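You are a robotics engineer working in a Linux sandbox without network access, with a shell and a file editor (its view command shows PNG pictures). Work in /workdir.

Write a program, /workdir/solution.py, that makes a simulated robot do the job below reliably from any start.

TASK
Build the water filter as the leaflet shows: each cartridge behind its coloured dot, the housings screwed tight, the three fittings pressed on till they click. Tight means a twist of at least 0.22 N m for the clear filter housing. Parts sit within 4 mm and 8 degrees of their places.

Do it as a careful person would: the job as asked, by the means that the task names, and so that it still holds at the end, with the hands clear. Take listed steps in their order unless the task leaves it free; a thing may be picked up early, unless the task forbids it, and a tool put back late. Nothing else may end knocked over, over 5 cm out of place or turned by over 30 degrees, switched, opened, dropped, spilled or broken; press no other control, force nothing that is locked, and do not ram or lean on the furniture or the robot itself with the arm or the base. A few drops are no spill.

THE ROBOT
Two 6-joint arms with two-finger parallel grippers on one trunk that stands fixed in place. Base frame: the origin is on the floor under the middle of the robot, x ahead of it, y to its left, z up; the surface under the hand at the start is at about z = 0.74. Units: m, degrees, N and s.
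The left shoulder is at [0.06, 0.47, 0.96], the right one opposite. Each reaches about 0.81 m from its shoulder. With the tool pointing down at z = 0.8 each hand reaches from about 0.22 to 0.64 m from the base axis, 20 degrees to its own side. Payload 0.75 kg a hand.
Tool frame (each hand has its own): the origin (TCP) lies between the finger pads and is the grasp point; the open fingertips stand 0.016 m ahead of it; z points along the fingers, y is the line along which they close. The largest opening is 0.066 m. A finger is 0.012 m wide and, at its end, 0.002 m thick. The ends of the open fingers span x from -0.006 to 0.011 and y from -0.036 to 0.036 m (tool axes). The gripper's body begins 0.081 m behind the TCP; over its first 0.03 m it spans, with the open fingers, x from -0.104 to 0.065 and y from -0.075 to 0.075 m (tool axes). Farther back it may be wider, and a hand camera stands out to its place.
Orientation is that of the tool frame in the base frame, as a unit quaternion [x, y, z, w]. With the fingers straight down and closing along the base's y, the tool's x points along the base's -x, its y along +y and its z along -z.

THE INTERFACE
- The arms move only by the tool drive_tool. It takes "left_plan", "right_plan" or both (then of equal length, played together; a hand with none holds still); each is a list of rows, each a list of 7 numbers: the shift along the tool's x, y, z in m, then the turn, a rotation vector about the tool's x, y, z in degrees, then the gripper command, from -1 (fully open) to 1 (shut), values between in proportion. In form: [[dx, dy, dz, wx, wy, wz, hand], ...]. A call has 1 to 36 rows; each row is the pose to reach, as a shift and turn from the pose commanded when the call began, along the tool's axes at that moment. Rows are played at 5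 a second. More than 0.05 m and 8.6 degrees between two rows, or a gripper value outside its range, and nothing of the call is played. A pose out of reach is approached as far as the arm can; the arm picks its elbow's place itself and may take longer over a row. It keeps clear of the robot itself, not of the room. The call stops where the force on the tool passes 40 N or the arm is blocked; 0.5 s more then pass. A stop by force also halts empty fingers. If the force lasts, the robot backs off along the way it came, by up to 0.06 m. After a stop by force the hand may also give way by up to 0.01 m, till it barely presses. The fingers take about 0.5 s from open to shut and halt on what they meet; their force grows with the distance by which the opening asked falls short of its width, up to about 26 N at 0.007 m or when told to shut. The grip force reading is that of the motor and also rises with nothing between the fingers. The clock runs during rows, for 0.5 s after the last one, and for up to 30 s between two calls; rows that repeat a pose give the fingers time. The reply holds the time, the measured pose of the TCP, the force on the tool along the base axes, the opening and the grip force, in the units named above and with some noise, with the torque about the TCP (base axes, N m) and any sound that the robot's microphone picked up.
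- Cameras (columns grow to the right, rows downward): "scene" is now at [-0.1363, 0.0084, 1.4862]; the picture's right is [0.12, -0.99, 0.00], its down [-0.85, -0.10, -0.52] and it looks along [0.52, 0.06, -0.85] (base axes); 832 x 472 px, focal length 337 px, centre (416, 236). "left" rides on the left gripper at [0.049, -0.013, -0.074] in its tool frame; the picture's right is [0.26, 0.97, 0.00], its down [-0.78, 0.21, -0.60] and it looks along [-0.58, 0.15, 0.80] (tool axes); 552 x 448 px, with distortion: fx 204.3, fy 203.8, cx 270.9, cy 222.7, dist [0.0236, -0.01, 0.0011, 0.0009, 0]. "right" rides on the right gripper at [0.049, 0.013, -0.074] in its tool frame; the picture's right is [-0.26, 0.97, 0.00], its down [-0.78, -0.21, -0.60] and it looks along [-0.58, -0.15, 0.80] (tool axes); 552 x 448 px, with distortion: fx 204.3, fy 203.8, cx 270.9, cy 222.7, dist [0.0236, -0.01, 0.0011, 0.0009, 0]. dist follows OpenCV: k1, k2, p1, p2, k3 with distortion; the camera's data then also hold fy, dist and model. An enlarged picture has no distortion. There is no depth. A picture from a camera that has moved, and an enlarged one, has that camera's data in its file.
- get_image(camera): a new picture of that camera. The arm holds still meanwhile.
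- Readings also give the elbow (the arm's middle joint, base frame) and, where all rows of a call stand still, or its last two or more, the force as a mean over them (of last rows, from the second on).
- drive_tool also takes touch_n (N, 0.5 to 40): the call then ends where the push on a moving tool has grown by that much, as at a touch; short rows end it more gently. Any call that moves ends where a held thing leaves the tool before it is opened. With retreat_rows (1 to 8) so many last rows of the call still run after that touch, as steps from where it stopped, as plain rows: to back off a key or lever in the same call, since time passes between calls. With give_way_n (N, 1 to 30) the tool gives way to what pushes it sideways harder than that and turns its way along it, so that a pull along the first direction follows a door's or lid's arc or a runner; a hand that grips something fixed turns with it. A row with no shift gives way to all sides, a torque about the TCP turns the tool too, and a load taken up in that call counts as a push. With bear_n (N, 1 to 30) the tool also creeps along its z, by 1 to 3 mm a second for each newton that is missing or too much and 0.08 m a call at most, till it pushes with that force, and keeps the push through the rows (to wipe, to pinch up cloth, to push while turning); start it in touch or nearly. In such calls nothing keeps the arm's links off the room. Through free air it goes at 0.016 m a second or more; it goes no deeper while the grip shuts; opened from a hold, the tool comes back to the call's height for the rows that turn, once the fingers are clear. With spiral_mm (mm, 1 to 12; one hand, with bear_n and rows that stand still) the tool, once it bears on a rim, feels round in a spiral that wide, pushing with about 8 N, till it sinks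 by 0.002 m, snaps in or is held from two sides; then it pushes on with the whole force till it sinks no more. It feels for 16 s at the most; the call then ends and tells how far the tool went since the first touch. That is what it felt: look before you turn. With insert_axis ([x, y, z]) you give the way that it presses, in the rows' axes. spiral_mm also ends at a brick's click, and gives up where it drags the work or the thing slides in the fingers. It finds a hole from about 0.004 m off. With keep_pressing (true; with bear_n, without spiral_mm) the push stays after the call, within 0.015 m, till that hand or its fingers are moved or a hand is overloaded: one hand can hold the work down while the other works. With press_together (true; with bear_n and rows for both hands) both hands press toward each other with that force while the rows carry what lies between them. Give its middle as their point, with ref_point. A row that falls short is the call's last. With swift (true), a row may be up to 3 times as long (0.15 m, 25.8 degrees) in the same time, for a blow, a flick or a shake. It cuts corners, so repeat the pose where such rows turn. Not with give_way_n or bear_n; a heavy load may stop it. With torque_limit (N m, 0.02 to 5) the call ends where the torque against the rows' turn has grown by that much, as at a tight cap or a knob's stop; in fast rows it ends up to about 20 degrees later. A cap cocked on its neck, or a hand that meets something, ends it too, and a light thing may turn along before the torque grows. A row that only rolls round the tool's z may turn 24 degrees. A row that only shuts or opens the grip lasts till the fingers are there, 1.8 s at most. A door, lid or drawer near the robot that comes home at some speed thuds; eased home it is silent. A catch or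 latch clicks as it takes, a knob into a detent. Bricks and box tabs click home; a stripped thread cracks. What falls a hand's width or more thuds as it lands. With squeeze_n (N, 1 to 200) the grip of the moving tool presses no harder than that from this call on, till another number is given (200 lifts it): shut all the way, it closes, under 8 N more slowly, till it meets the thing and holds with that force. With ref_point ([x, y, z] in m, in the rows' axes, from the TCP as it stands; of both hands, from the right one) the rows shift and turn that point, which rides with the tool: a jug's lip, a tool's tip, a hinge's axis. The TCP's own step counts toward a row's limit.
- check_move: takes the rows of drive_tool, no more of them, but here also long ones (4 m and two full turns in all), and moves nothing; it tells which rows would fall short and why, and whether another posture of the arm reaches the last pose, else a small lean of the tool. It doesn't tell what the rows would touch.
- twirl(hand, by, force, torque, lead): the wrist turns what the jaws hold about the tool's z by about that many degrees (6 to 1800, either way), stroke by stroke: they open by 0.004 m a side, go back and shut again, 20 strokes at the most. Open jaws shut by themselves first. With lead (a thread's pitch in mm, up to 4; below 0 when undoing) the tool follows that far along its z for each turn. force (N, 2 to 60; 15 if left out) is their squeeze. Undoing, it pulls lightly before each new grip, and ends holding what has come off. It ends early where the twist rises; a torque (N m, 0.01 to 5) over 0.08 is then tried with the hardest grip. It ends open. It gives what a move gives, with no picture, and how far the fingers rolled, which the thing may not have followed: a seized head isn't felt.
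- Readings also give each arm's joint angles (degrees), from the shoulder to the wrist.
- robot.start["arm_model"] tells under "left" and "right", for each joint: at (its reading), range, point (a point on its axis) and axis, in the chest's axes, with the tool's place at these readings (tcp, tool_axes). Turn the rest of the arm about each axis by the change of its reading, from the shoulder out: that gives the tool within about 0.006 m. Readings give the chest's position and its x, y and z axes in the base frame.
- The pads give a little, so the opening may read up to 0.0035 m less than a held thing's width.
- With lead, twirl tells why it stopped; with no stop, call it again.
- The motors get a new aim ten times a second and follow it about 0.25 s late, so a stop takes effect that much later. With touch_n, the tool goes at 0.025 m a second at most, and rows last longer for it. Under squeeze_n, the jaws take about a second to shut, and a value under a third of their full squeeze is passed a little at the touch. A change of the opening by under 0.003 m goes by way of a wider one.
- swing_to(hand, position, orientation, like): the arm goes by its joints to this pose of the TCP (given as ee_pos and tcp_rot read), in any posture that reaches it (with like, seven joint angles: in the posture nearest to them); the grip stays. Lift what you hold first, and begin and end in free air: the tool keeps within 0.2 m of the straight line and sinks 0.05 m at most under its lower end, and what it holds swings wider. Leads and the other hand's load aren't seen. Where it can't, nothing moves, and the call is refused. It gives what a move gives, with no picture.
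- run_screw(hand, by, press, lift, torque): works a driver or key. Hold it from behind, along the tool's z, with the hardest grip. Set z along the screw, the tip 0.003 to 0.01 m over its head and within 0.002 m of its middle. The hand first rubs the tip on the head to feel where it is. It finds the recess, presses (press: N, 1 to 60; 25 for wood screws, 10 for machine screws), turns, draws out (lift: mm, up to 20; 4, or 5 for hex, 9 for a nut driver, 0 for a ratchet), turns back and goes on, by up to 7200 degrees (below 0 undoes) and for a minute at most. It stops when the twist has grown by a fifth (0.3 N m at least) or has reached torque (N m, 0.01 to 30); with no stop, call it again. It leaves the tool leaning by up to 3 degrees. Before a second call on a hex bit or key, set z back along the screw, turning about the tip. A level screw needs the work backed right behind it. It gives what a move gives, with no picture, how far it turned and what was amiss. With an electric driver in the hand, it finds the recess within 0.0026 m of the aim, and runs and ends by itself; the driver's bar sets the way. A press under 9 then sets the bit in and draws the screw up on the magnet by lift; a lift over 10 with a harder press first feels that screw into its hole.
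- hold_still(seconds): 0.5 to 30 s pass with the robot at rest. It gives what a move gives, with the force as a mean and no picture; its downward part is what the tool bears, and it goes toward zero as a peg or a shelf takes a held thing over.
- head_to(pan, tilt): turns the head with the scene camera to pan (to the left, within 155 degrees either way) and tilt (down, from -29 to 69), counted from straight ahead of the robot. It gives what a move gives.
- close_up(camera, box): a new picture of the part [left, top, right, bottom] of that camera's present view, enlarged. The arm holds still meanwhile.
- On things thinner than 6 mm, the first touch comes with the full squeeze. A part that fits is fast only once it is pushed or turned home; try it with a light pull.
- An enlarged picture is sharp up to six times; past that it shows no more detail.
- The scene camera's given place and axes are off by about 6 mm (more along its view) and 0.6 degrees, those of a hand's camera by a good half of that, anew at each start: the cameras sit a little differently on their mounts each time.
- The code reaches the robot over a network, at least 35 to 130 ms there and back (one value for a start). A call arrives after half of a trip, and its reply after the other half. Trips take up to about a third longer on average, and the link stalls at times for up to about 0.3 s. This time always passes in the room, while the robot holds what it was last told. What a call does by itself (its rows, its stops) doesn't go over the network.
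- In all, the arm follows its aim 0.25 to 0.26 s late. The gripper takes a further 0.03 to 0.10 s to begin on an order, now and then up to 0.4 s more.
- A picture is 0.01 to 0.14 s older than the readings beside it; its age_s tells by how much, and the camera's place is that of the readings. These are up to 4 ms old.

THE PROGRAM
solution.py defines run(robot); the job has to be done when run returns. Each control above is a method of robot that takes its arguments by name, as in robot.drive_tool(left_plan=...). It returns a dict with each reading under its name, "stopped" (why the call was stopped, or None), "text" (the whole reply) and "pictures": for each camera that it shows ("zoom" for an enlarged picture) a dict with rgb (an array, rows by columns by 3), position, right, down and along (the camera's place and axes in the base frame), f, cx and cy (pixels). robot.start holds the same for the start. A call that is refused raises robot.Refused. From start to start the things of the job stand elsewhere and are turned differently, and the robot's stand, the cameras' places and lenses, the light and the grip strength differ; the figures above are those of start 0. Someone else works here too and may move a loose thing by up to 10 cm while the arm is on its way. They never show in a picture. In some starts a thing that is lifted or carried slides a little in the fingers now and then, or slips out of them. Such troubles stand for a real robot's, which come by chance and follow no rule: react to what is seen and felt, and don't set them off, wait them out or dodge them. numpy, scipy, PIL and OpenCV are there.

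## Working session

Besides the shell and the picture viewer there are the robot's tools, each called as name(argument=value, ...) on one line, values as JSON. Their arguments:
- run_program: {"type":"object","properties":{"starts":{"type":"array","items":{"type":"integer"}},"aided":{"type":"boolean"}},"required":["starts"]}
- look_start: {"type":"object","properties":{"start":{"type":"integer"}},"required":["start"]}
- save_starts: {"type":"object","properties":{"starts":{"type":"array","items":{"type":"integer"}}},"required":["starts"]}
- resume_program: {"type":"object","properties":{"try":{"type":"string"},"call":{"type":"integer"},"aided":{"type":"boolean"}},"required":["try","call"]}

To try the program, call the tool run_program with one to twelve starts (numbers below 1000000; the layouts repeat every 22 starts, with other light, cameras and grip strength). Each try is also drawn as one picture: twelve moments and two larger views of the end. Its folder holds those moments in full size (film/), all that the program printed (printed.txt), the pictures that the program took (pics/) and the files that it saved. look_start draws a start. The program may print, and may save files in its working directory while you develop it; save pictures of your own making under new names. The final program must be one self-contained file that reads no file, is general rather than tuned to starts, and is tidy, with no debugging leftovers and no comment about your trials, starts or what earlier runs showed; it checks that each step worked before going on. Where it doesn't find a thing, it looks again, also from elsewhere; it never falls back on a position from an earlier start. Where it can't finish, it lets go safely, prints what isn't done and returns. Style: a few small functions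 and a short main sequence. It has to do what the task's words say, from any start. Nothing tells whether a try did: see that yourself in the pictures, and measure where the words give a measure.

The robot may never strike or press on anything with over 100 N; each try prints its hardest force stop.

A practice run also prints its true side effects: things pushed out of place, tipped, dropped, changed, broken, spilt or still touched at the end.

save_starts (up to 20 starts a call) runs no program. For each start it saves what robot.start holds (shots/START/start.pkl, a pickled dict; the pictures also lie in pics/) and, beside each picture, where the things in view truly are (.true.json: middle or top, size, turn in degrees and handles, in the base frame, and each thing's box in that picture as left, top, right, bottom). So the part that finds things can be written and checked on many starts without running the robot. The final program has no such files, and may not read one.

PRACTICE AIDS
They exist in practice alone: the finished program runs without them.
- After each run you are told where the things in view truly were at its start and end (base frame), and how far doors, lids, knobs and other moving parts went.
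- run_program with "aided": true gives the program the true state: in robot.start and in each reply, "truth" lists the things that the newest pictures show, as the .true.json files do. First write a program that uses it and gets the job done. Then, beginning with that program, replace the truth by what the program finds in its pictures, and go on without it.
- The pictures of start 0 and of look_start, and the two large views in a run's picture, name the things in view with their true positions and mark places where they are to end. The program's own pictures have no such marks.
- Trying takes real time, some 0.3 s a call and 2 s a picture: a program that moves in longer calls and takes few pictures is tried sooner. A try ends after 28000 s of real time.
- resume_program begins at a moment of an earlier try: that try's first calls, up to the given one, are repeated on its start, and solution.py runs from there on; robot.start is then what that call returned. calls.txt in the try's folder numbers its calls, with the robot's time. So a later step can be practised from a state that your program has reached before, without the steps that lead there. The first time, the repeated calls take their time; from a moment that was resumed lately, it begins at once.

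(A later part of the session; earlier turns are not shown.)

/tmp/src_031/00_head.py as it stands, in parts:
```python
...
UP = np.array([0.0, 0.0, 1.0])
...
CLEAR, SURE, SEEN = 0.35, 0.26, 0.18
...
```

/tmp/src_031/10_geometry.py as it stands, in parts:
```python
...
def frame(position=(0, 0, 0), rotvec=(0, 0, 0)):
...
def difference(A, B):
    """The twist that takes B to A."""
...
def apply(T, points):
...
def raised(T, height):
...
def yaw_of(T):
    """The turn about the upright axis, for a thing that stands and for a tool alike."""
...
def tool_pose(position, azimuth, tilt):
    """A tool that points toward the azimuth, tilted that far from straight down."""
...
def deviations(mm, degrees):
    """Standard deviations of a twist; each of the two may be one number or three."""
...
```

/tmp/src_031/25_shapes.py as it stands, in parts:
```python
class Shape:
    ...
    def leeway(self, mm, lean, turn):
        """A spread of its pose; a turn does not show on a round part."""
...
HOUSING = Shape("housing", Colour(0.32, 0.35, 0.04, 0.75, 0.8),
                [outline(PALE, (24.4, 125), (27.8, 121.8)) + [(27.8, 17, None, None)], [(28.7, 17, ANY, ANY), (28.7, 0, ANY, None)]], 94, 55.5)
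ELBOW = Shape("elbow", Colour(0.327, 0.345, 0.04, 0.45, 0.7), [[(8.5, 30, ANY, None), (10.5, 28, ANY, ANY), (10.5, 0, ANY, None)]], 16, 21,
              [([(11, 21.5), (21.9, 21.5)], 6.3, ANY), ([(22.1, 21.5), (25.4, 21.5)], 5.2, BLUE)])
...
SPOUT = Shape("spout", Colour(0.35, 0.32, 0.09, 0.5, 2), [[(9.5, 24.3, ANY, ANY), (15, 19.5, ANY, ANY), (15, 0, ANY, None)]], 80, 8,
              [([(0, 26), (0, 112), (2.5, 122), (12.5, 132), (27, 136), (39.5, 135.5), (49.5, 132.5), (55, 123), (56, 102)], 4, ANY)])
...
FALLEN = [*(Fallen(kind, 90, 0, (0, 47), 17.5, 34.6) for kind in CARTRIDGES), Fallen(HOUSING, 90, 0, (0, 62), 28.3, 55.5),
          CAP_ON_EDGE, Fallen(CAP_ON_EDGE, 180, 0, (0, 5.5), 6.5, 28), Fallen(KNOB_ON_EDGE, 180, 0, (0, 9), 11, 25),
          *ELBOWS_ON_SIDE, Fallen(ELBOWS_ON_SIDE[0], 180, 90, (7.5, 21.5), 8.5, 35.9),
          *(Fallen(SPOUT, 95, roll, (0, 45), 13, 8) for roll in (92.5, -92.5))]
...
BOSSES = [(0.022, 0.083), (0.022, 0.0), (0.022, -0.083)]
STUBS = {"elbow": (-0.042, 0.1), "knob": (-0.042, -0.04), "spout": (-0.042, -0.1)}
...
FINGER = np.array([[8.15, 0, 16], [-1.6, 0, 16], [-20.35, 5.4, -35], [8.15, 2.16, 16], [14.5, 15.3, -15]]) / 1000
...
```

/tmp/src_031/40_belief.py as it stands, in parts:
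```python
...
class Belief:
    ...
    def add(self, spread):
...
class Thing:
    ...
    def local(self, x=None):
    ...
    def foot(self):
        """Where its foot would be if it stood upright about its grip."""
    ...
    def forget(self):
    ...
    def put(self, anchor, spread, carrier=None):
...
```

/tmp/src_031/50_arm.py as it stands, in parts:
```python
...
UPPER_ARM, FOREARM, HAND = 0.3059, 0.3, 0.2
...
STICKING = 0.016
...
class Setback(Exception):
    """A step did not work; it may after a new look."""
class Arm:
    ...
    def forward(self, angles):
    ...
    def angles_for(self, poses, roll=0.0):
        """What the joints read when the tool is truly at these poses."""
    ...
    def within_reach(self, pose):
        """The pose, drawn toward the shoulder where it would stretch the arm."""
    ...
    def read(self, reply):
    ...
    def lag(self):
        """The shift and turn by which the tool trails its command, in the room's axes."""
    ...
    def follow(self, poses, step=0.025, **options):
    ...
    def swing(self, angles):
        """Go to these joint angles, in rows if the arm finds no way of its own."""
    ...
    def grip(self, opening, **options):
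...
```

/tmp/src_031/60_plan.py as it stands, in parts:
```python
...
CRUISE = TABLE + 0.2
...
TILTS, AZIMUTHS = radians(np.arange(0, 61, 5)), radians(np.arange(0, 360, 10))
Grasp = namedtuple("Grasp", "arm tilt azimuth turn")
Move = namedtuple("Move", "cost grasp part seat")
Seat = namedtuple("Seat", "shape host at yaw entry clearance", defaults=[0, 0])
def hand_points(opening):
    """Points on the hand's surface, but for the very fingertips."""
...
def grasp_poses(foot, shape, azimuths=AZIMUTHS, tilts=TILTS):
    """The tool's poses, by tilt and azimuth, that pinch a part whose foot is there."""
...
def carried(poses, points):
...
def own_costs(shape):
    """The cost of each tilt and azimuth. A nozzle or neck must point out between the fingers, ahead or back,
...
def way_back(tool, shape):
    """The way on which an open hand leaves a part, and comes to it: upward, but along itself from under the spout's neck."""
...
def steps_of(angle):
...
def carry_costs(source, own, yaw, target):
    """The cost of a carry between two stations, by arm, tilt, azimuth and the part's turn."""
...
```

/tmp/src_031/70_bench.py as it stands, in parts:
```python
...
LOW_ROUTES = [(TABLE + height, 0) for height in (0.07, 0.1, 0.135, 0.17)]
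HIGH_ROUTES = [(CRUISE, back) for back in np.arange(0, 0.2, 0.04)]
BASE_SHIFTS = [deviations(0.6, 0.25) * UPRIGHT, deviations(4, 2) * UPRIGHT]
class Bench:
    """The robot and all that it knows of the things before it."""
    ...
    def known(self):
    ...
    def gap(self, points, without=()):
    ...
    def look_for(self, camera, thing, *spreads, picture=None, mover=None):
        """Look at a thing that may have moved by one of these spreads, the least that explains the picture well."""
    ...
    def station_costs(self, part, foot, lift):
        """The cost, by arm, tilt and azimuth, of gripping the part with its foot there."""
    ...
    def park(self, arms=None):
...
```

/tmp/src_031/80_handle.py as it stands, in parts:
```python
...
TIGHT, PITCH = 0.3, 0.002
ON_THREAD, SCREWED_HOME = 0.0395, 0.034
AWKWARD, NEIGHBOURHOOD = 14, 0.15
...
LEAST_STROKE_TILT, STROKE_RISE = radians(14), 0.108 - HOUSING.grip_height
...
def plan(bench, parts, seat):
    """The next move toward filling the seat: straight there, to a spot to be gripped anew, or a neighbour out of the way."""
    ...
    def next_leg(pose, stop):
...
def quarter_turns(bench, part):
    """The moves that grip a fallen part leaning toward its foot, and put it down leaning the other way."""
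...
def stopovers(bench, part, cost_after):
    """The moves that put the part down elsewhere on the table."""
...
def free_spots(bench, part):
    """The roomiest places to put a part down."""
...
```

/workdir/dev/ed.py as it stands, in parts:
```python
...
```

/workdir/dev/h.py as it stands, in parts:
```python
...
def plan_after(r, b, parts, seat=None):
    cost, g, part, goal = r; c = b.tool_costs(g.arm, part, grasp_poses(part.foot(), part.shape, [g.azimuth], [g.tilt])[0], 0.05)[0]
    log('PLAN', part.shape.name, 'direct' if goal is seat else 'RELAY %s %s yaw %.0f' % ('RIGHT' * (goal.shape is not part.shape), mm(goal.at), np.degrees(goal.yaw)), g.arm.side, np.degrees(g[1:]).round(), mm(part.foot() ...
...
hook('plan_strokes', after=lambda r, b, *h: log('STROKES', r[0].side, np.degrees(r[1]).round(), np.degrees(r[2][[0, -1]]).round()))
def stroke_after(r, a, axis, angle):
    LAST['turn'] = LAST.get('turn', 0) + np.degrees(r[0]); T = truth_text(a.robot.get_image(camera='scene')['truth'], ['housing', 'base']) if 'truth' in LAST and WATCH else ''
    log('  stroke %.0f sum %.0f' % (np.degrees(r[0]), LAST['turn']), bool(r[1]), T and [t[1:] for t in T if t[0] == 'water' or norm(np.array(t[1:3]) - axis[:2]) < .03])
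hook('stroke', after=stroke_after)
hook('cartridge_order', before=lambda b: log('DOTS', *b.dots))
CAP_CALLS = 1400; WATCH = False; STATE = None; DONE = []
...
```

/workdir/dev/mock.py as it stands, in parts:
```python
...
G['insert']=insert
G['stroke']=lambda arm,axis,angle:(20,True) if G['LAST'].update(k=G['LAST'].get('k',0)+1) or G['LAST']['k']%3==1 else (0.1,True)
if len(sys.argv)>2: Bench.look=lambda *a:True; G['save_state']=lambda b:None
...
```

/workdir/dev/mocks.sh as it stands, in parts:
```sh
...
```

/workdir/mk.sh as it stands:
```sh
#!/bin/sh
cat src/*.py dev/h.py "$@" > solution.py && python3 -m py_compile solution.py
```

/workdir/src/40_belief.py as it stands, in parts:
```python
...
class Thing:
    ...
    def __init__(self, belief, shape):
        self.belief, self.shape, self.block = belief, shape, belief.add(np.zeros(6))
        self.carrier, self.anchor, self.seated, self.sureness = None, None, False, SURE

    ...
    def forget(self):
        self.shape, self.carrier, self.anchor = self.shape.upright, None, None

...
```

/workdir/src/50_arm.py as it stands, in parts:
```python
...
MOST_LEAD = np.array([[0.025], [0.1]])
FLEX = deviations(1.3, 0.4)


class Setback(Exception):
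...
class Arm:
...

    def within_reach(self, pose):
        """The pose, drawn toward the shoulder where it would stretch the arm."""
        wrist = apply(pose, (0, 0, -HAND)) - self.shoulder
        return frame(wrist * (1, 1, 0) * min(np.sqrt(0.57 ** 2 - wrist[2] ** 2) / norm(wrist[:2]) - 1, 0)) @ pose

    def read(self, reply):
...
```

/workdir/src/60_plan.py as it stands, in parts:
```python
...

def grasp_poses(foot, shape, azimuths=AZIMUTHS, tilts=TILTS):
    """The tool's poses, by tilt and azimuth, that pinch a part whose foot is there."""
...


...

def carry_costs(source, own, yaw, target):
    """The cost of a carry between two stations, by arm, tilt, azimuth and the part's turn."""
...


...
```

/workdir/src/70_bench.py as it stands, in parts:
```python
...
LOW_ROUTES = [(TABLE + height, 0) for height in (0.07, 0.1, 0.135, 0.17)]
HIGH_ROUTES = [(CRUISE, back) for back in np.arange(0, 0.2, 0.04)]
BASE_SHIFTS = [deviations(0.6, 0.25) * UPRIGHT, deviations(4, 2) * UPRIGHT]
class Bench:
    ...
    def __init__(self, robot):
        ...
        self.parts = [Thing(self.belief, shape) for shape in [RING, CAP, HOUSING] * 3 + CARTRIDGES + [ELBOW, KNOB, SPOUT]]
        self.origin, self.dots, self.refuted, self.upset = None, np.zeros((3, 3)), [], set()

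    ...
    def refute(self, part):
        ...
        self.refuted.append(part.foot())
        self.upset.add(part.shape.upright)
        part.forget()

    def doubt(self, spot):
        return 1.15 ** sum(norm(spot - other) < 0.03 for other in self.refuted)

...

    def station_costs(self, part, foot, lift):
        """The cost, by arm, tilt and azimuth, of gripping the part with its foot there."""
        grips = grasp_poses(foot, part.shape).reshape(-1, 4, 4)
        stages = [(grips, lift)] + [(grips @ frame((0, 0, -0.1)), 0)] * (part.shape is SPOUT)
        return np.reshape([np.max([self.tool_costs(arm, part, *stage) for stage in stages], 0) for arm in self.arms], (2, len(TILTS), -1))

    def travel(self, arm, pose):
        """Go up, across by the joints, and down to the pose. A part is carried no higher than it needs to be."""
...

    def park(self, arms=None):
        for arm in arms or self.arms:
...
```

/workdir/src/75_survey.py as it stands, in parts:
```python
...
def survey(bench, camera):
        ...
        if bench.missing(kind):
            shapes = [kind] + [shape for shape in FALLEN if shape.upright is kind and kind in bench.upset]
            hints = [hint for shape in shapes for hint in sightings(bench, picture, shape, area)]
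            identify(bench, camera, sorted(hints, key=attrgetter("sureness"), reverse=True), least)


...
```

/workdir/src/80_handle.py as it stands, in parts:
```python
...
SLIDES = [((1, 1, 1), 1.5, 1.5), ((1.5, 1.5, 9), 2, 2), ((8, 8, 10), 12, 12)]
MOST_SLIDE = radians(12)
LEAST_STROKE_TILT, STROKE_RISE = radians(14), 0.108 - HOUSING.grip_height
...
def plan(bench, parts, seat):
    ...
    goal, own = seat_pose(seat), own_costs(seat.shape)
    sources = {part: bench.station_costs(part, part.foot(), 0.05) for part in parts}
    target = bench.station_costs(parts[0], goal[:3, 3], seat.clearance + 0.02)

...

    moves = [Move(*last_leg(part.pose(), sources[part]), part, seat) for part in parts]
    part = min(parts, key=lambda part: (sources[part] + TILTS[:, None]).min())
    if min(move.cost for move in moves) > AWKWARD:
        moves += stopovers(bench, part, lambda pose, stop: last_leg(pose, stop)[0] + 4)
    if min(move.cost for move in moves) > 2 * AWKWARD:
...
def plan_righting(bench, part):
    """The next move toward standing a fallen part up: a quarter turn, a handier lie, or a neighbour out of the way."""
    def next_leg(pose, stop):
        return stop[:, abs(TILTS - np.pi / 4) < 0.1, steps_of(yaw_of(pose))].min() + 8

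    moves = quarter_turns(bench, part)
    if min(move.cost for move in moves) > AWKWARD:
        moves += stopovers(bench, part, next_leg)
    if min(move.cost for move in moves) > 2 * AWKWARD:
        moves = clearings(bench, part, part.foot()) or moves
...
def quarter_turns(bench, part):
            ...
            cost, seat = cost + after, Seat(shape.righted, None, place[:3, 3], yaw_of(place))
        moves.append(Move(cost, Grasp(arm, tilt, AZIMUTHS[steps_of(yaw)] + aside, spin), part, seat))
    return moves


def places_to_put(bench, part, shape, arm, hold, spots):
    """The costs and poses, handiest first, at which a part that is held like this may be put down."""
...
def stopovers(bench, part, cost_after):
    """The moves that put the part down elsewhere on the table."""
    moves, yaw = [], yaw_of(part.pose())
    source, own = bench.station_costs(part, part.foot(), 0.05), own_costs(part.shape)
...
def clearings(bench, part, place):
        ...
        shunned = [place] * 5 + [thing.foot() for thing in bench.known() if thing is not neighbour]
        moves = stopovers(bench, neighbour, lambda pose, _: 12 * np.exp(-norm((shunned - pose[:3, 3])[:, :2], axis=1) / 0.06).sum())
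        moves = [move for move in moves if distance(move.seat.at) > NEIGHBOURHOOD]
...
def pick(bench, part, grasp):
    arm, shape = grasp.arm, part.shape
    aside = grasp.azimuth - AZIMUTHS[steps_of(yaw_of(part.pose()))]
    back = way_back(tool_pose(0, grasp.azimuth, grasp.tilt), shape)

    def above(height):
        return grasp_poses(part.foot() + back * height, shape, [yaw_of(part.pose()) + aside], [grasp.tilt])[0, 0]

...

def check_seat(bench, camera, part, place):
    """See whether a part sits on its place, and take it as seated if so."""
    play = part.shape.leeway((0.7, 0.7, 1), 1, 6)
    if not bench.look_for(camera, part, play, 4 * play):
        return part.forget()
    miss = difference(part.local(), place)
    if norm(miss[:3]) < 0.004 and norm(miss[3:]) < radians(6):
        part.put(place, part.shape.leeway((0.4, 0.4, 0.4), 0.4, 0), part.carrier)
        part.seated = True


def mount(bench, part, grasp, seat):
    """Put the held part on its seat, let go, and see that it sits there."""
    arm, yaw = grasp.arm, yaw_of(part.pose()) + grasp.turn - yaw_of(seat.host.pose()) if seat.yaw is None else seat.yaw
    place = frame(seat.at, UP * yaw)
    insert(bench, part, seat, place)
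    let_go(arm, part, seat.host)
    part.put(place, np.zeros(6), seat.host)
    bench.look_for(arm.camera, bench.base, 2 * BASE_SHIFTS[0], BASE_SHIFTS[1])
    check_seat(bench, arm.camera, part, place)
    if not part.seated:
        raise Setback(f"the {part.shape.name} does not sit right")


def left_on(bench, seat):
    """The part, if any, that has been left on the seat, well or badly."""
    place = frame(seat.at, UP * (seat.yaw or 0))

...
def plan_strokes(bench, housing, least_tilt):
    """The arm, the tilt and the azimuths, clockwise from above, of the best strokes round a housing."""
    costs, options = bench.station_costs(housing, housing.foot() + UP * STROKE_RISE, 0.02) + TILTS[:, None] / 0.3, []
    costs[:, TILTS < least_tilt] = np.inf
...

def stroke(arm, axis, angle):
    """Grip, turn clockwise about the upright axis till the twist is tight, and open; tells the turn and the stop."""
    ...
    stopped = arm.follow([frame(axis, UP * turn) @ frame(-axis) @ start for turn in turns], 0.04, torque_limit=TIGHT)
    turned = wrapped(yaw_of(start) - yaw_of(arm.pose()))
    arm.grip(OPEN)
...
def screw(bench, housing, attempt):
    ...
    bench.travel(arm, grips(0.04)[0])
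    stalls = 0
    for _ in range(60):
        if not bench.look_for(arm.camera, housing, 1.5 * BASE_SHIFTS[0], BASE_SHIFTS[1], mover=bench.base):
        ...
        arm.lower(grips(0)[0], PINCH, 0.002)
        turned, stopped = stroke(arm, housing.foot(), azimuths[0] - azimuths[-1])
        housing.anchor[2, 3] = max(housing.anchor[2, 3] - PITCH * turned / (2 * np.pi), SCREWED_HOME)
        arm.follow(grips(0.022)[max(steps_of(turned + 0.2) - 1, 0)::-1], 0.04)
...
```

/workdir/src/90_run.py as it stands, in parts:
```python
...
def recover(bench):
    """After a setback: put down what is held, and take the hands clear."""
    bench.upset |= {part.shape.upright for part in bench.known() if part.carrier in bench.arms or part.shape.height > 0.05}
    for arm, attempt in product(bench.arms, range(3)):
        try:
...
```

```bash
cd /workdir && python3 - <<'E'
exec(open('dev/ed.py').read())
# --- planner: azimuths count from the part's own
between('60','def carry_costs(',None,'''def carry_costs(source, own, target):
    """The cost of a carry between two stations, by arm, tilt, azimuth and the turn that the part ends with at the target."""
    count = np.arange(len(AZIMUTHS))
    return (source + own)[..., None] + target[:, :, (count[:, None] + count) % len(count)]


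def cheapest(costs, arms, turn=None):
    """The least of such costs and its grasp, for any turn or for the one given."""
    costs = costs if turn is None else costs[..., [steps_of(turn)]]
    arm, tilt, azimuth, steps = np.unravel_index(costs.argmin(), costs.shape)
    return costs.min(), Grasp(arms[arm], TILTS[tilt], AZIMUTHS[azimuth], AZIMUTHS[steps] if turn is None else turn)
''')
sub('70','''    def station_costs(self, part, foot, lift):
        """The cost, by arm, tilt and azimuth, of gripping the part with its foot there."""
        grips = grasp_poses(foot, part.shape).reshape(-1, 4, 4)
''','''    def station_costs(self, part, foot, yaw, lift):
        """The cost of gripping the part with its foot there, by arm, tilt and azimuth; the azimuth counts from the yaw."""
        grips = grasp_poses(foot, part.shape, AZIMUTHS + yaw).reshape(-1, 4, 4)
''')
sub('60','def grasp_poses(foot, shape, azimuths=AZIMUTHS, tilts=TILTS):','def grasp_poses(foot, shape, azimuths, tilts=TILTS):')
between('80','    sources = {part: bench.station_costs','    part = min(parts,','''    sources = {part: bench.station_costs(part, part.foot(), yaw_of(part.pose()), 0.05) for part in parts}
    target = bench.station_costs(parts[0], goal[:3, 3], yaw_of(goal), seat.clearance + 0.02)

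    def last_leg(source):
        return cheapest(carry_costs(source, own, target), bench.arms, None if seat.yaw is None else 0)

    moves = [Move(*last_leg(sources[part]), part, seat) for part in parts]
''')
sub('80','lambda pose, stop: last_leg(pose, stop)[0] + 4','lambda _, stop: last_leg(stop)[0] + 4')
sub('80','''    def next_leg(pose, stop):
        return stop[:, abs(TILTS - np.pi / 4) < 0.1, steps_of(yaw_of(pose))].min() + 8

    moves = quarter_turns(bench, part)
    if min(move.cost for move in moves) > AWKWARD:
        moves += stopovers(bench, part, next_leg)
''','''    moves = quarter_turns(bench, part)
    if min(move.cost for move in moves) > AWKWARD:
        moves += stopovers(bench, part, lambda _, stop: stop[:, abs(TILTS - np.pi / 4) < 0.1, 0].min() + 8)
''')
sub('80','Grasp(arm, tilt, AZIMUTHS[steps_of(yaw)] + aside, spin)','Grasp(arm, tilt, aside, spin)')
between('80','    moves, yaw = [], yaw_of(part.pose())','    return moves\n\n\ndef clearings','''    moves, source = [], bench.station_costs(part, part.foot(), yaw_of(part.pose()), 0.05)
    for spot in free_spots(bench, part) if np.isfinite(source).any() else ():
        stop = bench.station_costs(part, spot, 0, 0.05)
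        costs = carry_costs(source, own_costs(part.shape), stop)
        for turn in [None] if part.shape.round else AZIMUTHS[::2]:
            cost, grasp = cheapest(costs, bench.arms, turn)
            pose = frame(spot, UP * grasp.turn)
            if np.isfinite(cost) and bench.gap(apply(raised(pose, 0.02), part.shape.hull), [part]).min() > 0.015:
                cost += cost_after(spot, np.roll(stop, -steps_of(grasp.turn), 2))
                moves.append(Move(cost, grasp, part, Seat(part.shape, None, spot, grasp.turn)))
''')
sub('80','lambda pose, _: 12 * np.exp(-norm((shunned - pose[:3, 3])[:, :2], axis=1) / 0.06).sum())','lambda spot, _: 12 * np.exp(-norm((shunned - spot)[:, :2], axis=1) / 0.06).sum())')
sub('80','''    aside = grasp.azimuth - AZIMUTHS[steps_of(yaw_of(part.pose()))]
    back = way_back(tool_pose(0, grasp.azimuth, grasp.tilt), shape)
''','''    back = way_back(tool_pose(0, yaw_of(part.pose()) + grasp.azimuth, grasp.tilt), shape)
''')
sub('80','[yaw_of(part.pose()) + aside], [grasp.tilt]','[yaw_of(part.pose()) + grasp.azimuth], [grasp.tilt]')
sub('80','bench.station_costs(housing, housing.foot() + UP * STROKE_RISE, 0.02)','bench.station_costs(housing, housing.foot() + UP * STROKE_RISE, 0, 0.02)')

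# --- seat check
between('80','def check_seat(','def left_on(','''def check_seat(bench, camera, part, place):
    """See whether a part sits on its place, and take it as seated if so."""
    play = part.shape.leeway((0.7, 0.7, 1), 1, 8)
    if not bench.look_for(camera, part, play, 3 * play):
        return part.forget()
    miss = difference(part.local(), place)
    if norm([*miss[:2], max(miss[2], 0)]) < 0.004 and norm(miss[3:5]) < radians(6) and abs(miss[5]) < MOST_TURN:
        part.put(place, part.shape.leeway((0.4, 0.4, 0.4), 0.4, 0), part.carrier)
        part.seated = True


def mount(bench, part, grasp, seat):
    """Put the held part on its seat, let go, and see that it sits there. The spout's neck shows best from the head."""
    arm, place = grasp.arm, frame(seat.at, UP * ((seat.yaw or 0) + grasp.turn))
    insert(bench, part, seat, place)
    let_go(arm, part, seat.host)
    part.put(place, np.zeros(6), seat.host)
    if part.shape is SPOUT:
        bench.park()
    camera = bench.head if part.shape is SPOUT else arm.camera
    bench.look_for(camera, bench.base, 2 * BASE_SHIFTS[0], BASE_SHIFTS[1])
    check_seat(bench, camera, part, place)
    if not part.seated:
        raise Setback(f"the {part.shape.name} does not sit right")


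''')
sub('80','MOST_SLIDE = radians(12)','MOST_SLIDE, MOST_TURN, MOST_PULL = radians(12), radians(4.5), 0.012')

# --- strokes
between('80','def stroke(','    turned = wrapped','''def stroke(arm, axis, angle, pull):
    """Grip, turn clockwise about the upright axis till the twist is tight, and open; tells the turn and the stop.
    The pull holds the base against the drag of the arm."""
    arm.grip(0)
    start = arm.pose()
    path = [frame(axis + pull * min(3 * share, 1), -UP * angle * share) @ frame(-axis) @ start
            for share in np.linspace(0, 1, int(angle / radians(5)) + 1)[1:]]
    stopped = arm.follow(path, 0.04, torque_limit=TIGHT)
''')
sub('80','    stalls = 0\n','    stalls, home = 0, housing.foot()\n')
sub('80','''        turned, stopped = stroke(arm, housing.foot(), azimuths[0] - azimuths[-1])
''','''        pull = (1.5 * (home - housing.foot()) * (1, 1, 0)).clip(-MOST_PULL, MOST_PULL)
        turned, stopped = stroke(arm, housing.foot(), azimuths[0] - azimuths[-1], pull)
''')

# --- lost parts may have fallen
sub('40','self.carrier, self.anchor, self.seated, self.sureness = None, None, False, SURE','self.carrier, self.anchor, self.seated, self.ever_lost, self.sureness = None, None, False, False, SURE')
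sub('40','self.shape, self.carrier, self.anchor = self.shape.upright, None, None','self.shape, self.carrier, self.anchor, self.ever_lost = self.shape.upright, None, None, True')
sub('70','self.origin, self.dots, self.refuted, self.upset = None, np.zeros((3, 3)), [], set()','self.origin, self.dots, self.refuted = None, np.zeros((3, 3)), []')
sub('70','        self.upset.add(part.shape.upright)\n','')
sub('70','''    def doubt(self, spot):''','''    def ways_to_rest(self, kind):
        """The shapes in which a kind of part is looked for; one that has been lost may have fallen."""
        lost = any(part.ever_lost for part in self.parts if part.shape.upright is kind)
        return [kind] + [shape for shape in FALLEN if shape.upright is kind and lost]

    def doubt(self, spot):''')
sub('75','''            shapes = [kind] + [shape for shape in FALLEN if shape.upright is kind and kind in bench.upset]
            hints = [hint for shape in shapes for hint''','''            hints = [hint for shape in bench.ways_to_rest(kind) for hint''')
sub('90','''    bench.upset |= {part.shape.upright for part in bench.known() if part.carrier in bench.arms or part.shape.height > 0.05}
''','')

# --- routes
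sub('50','''    def within_reach(self, pose):
        """The pose, drawn toward the shoulder where it would stretch the arm."""
        wrist = apply(pose, (0, 0, -HAND)) - self.shoulder
        return frame(wrist * (1, 1, 0) * min(np.sqrt(0.57 ** 2 - wrist[2] ** 2) / norm(wrist[:2]) - 1, 0)) @ pose
''','''    def within_reach(self, pose, span=0.57):
        """The pose, drawn toward the shoulder where the wrist would be farther from it than the span."""
        wrist = apply(pose, (0, 0, -HAND)) - self.shoulder
        return frame(wrist * (1, 1, 0) * min(np.sqrt(max(span ** 2 - wrist[2] ** 2, 0.01)) / norm(wrist[:2]) - 1, 0)) @ pose
''')
sub('50','FLEX = deviations(1.3, 0.4)\n','FLEX = deviations(1.3, 0.4)\nDROOP = radians([0, 1.2, 0, 0, 0, 0])\n')
between('70','    def travel(','    def park(','''    def routes(self, arm, pose):
        """Ways to a pose, from low to high: how crowded each is, where it rises to, and the joint angles of its stops."""
        held = self.held(arm)
        points = np.vstack([hand_points(arm.width), FINGER] + [apply(part.local(), part.shape.hull) for part in held])
        rolls = arm.angles[3], arm.angles_for([pose])[0, 3]
        for height, back in LOW_ROUTES * bool(held) + HIGH_ROUTES:
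            ends = [raised(T, max(height - apply(T, points)[:, 2].min(), least)) for T, least in ((arm.pose(), 0), (pose, 0.02))]
            stops = [arm.angles_for([arm.within_reach(frame((-k, 0, 0.7 * k)) @ ends[end], 0.58)], rolls[end])[0].clip(*arm.limits)
                     for end, k in ((0, 0), (0, back), (1, back), (1, 0))]
            path = np.array([arm.forward(angles + DROOP) for a, b in zip(stops, stops[1:]) for angles in np.linspace(a, b, 16)])
            gaps = self.gap(carried(path, points), held).min(1)
            yield (np.maximum(ROUTE_ROOM - gaps, 0) ** 2).sum(), ends[0], stops[1:] if back else stops[3:]

    def travel(self, arm, pose):
        """Go up, across by the joints, and down to the pose. A part is carried no higher than it needs to be."""
        routes = []
        for route in self.routes(arm, pose):
            routes.append(route)
            if not route[0]:
                break
        _, top, stops = min(routes, key=lambda route: route[0])
        arm.follow([raised(top, STICKING)])
        for angles in stops:
            arm.swing(angles)
        arm.lead = arm.lag()
        arm.lower(pose)

''')
sub('70','HIGH_ROUTES = [(CRUISE, back) for back in np.arange(0, 0.2, 0.04)]','HIGH_ROUTES = [(CRUISE + rise, back) for back in np.arange(0, 0.2, 0.04) for rise in (0, 0.03)]\nROUTE_ROOM = 0.02')
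sub('dev/h.py','grasp_poses(part.foot(), part.shape, [g.azimuth], [g.tilt])','grasp_poses(part.foot(), part.shape, [g.azimuth + yaw_of(part.pose())], [g.tilt])')
sub('dev/h.py','def stroke_after(r, a, axis, angle):','def stroke_after(r, a, axis, angle, pull):')
sub('dev/h.py',"bool(r[1]), T and","bool(r[1]), 'pull', mm(pull[:2]), T and")
sub('dev/h.py',"hook('cartridge_order'",'''_routes = Bench.routes
def routes(b, arm, pose):
    L = []
    for r in _routes(b, arm, pose):
        L.append(r[0])
        if not r[0]: L = [len(L)]
        if not r[0] and (len(r[2]) > 1): log('  route', L[0])
        yield r
    log('  ROUTE crowded', (1000 * np.sqrt(L)).round())
Bench.routes = routes
hook('cartridge_order\'''')
E
grep -n "upset" src/*.py dev/h.py; ./mk.sh dev/none.py && time dev/mocks.sh 0 7 9 18 3 17; grep -c "route" /tmp/mock{0,7,9,18,3,17}/log.txt; grep -h ROUTE /tmp/mock{0,7,9,18,3,17}/log.txt | head -30; cat /tmp/mock0.out | tail -5
```

```text
0: ring:l15,10=4 ring:l0,220=4 ring:l35,340=8 blac:l15,150=2 whit:l20,40=1 gree:l50,200=6 end :l20,170=5 end :l5,180=3 end :l30,130=7 hous:l25,230=2 TypeError: <lambda>() takes 3 positional arguments but 4 were given 
7: ring:l20,110=5 ring:l0,350=4 ring:l35,350=9 blac:l20,330=2 whit:l5,80=1 gree:l55,300=10 end :l25,130=5 end :l30,220=6 end :r5,180=6 hous:r25,20=2 TypeError: <lambda>() takes 3 positional arguments but 4 were given 
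9: ring:r30,0=6 ring:l25,300=7 PLAN ring RELAY  [357.9  73.7 740. ] yaw 10 left [  5. 300.  10.] [361. 233. 740.] pick cost 2.3 of 14.5 ring:r25,50=6 blac:l45,290=5 whit:l30,90=3 PLAN green cartridge RELAY  [358.8  23.7 740. ] yaw 130 left [  5. 170. 130.] [589. 247. 740.] pick cost 0.7 of 7.4 gree:r20,290=2 end :r30,170=6 end :l30,130=6 end :r25,290=5 hous:r35,330=4 TypeError: <lambda>() takes 3 positional arguments but 4 were given 
18: ring:l30,150=6 ring:l15,330=5 ring:l45,260=11 blac:l30,190=3 whit:l20,320=2 PLAN green cartridge RELAY  [349.6 121.3 740. ] yaw 20 left [  0. 290.  20.] [573. 267. 740.] pick cost 0.6 of 8.4 gree:r25,40=3 end :l35,180=6 end :l40,120=8 end :r40,0=9 hous:l35,190=4 TypeError: <lambda>() takes 3 positional arguments but 4 were given 
3: ring:r20,20=5 ring:r30,50=7 ring:r30,80=8 blac:r45,320=5 whit:l55,260=8 PLAN green cartridge RELAY  [412.6 -29.1 740. ] yaw 20 left [ 30. 290.  20.] [639. 132. 740.] pick cost 1.0 of 9.0 gree:r15,30=1 end :r25,130=5 end :r40,320=11 PRINT setback: no end piece is to be seen PRINT setback: no end piece is to be seen PRINT setback: no end piece is to be seen PRINT setback: no end piece is to be seen PRINT setback: no end piece is to be seen PRINT setback: no end piece is to be seen PRINT setback: no end piece is to be seen PRINT setback: no end piece is to be seen PRINT setback: no end piece is to be seen PRINT setback: no end piece is to be seen PRINT Not done: the end piece is not in place 
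17: ring:r35,170=7 ring:r45,290=13 ring:r50,10=13 blac:r50,210=7 whit:l50,300=6 PLAN green cartridge RELAY  [407.  11. 740.] yaw 280 left [ 20.  30. 280.] [603. 157. 740.] pick cost 0.7 of 9.0 gree:r20,130=2 end :r35,210=6 end :r50,230=8 PRINT setback: no end piece is to be seen PRINT setback: no end piece is to be seen PRINT setback: no end piece is to be seen PRINT setback: no end piece is to be seen PRINT setback: no end piece is to be seen PRINT setback: no end piece is to be seen PRINT setback: no end piece is to be seen PRINT setback: no end piece is to be seen PRINT setback: no end piece is to be seen PRINT setback: no end piece is to be seen PRINT Not done: the end piece is not in place 
/tmp/mock0/log.txt:1
/tmp/mock7/log.txt:0
/tmp/mock9/log.txt:0
/tmp/mock18/log.txt:1
/tmp/mock3/log.txt:0
/tmp/mock17/log.txt:0
    part = step(bench, goal, attempt)
  File "solution.py", line 1477, in screw
    turned, stopped = stroke(arm, housing.foot(), azimuths[0] - azimuths[-1], pull)
                      ~~~~~~^^^^^^^^^^^^^^^^^^^^^^^^^^^^^^^^^^^^^^^^^^^^^^^^^^^^^^^
TypeError: <lambda>() takes 3 positional arguments but 4 were given
real	0m42.430s
user	1m15.409s
sys	0m2.487s
```

```bash
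cd /workdir && sed -i "s/G\['stroke'\]=lambda arm,axis,angle:/G['stroke']=lambda arm,axis,angle,pull:/" dev/mock.py && cat > dev/e15.py <<'E'
# fittings with a deliberate wrong yaw; on far layouts also the left housing with and without pull
WATCH = True; CAP_CALLS = 620
_insert = insert; WRONG = {}
def insert(b, p, seat, place):
    if not p.shape.round and p.shape.name not in WRONG:
        WRONG[p.shape.name] = radians(9) * (1 if int(b.origin[1, 3] * 1e4) % 2 else -1)
        place = place @ frame(rotvec=UP * WRONG[p.shape.name]); log('WRONG', np.degrees(WRONG[p.shape.name]))
    return _insert(b, p, seat, place)
def cs_after(r, b, cam, p, place): log('CHECK', p.shape.name, cam.name, p.seated, p.anchor is not None and mm(difference(p.local(), place))); show(b.robot, p.shape.name, 'base')
hook('check_seat', after=cs_after)
hook('pick', after=lambda r, b, p, g: (log('picked', g.arm.force), show(b.robot, p.shape.name, 'base')))
_stroke = stroke; COUNT = [0]
def stroke(arm, axis, angle, pull):
    COUNT[0] += 1
    return _stroke(arm, axis, angle, pull * (COUNT[0] > 5))
def swivel(b, p, seat):
    _, g, _, goal = plan(b, [p], seat); a = g.arm
    def turn(*_):
        ax = p.foot(); s = a.pose()
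        a.follow([frame(ax, UP * t) @ frame(-ax) @ s for t in radians([3, 6, 9, 12])], 0.01, torque_limit=0.25); brief(a, 'swivel')
    a.lift = turn; pick(b, p, g); del a.lift
    let_go(a, p, b.base); show(b.robot, p.shape.name, 'base')
def build(bench):
    base, fill = bench.base, partial(persist, bench, install)
    if bench.origin[0, 3] > 0.56:
        persist(bench, screw, fill(Seat(HOUSING, base, (*BOSSES[0], ON_THREAD), None, 0.0035, 0.111)))
    for shape, yaw in ((ELBOW, np.pi / 2), (SPOUT, -np.pi / 2)):
        seat = Seat(shape, base, (*STUBS[shape.name], 0.028), yaw, 0.012, 0.012); p = fill(seat)
    if bench.origin[0, 3] < 0.56: swivel(bench, p, seat)
E
./mk.sh dev/none.py && time dev/mocks.sh 0 7 9 18;  grep -c "route" /tmp/mock{0,7,9,18}/log.txt; grep -h ROUTE /tmp/mock{0,7,9,18}/log.txt | head -30; ./mk.sh dev/e15.py; dev/mocks.sh 0 17; tail -3 /tmp/mock0.out /tmp/mock17.out
```

```text
0: ring:l15,10=4 ring:l0,220=4 ring:l35,340=8 blac:l15,150=2 whit:l20,40=1 gree:l50,200=6 end :l20,170=5 end :l5,180=3 end :l30,130=7 hous:l25,230=2 PLAN housing RELAY  [318.9 -37.3 740. ] yaw 150 right [  0. 270. 150.] [ 504. -244.  740.] pick cost 0.2 of 6.3 hous:l15,150=1 hous:r35,260=3 PLAN elbow RELAY  [512.5 336.1 740. ] yaw 80 left [ 0.  0. 80.] [375.8 157.5 740. ] pick cost 0.2 of 12.7 elbo:l55,180=8 knob:r35,150=5 spou:l40,40=6 PRINT The water filter is built. 
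7: ring:l20,110=5 ring:l0,350=4 ring:l35,350=9 blac:l20,330=2 whit:l5,80=1 gree:l55,300=10 end :l25,130=5 end :l30,220=6 end :r5,180=6 hous:r25,20=2 PLAN housing RELAY  [288.5 -38.8 740. ] yaw 100 right [  0. 320. 100.] [ 450. -297.  740.] pick cost 0.2 of 6.2 hous:l15,190=1 hous:r10,310=1 PLAN elbow RELAY  [288.5 -38.8 740. ] yaw 40 right [ 0.  0. 40.] [ 374.3 -295.7  740. ] pick cost 0.4 of 14.3 elbo:l35,190=9 knob:r35,270=4 spou:r40,60=7 PRINT The water filter is built. 
9: ring:r30,0=6 ring:l25,300=7 PLAN ring RELAY  [357.9  73.7 740. ] yaw 10 left [  5. 300.  10.] [361. 233. 740.] pick cost 2.3 of 14.5 ring:r25,50=6 blac:l45,290=5 whit:l30,90=3 PLAN green cartridge RELAY  [358.8  23.7 740. ] yaw 130 left [  5. 170. 130.] [589. 247. 740.] pick cost 0.7 of 7.4 gree:r20,290=2 end :r30,170=6 end :l30,130=6 end :r25,290=5 hous:r35,330=4 PLAN housing RELAY  [359.3  -6.3 740. ] yaw 120 right [  0. 300. 120.] [ 465. -236.  740.] pick cost 0.2 of 8.8 hous:l35,240=3 hous:r25,290=2 PLAN elbow RELAY  [359.3  -6.3 740. ] yaw 180 right [  0. 180. 180.] [ 407.8 -297.3  740. ] pick cost 0.7 of 14.0 elbo:l40,190=8 knob:r35,30=4 spou:r50,50=5 PRINT The water filter is built. 
18: ring:l30,150=6 ring:l15,330=5 ring:l45,260=11 blac:l30,190=3 whit:l20,320=2 PLAN green cartridge RELAY  [349.6 121.3 740. ] yaw 20 left [  0. 290.  20.] [573. 267. 740.] pick cost 0.6 of 8.4 gree:r25,40=3 end :l35,180=6 end :l40,120=8 end :r40,0=9 hous:l35,190=4 PLAN housing RELAY  [406.6 -49.7 740. ] yaw 120 right [  5. 290. 120.] [ 572. -295.  740.] pick cost 0.3 of 7.8 hous:l25,180=2 hous:r30,260=4 elbo:l35,190=10 knob:r35,110=4 spou:r60,80=7 PRINT The water filter is built. 
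/tmp/mock0/log.txt:1
/tmp/mock7/log.txt:0
/tmp/mock9/log.txt:0
/tmp/mock18/log.txt:1
0: elbo:l0,0=2 spou:r20,180=3 spou:r25,180=2 PRINT The water filter is built. 
17: hous:r50,330=5 elbo:r60,330=15 spou:r40,60=4 PRINT The water filter is built. 
real	0m53.892s
user	1m30.659s
sys	0m3.368s
tail: option used in invalid context -- 3
```

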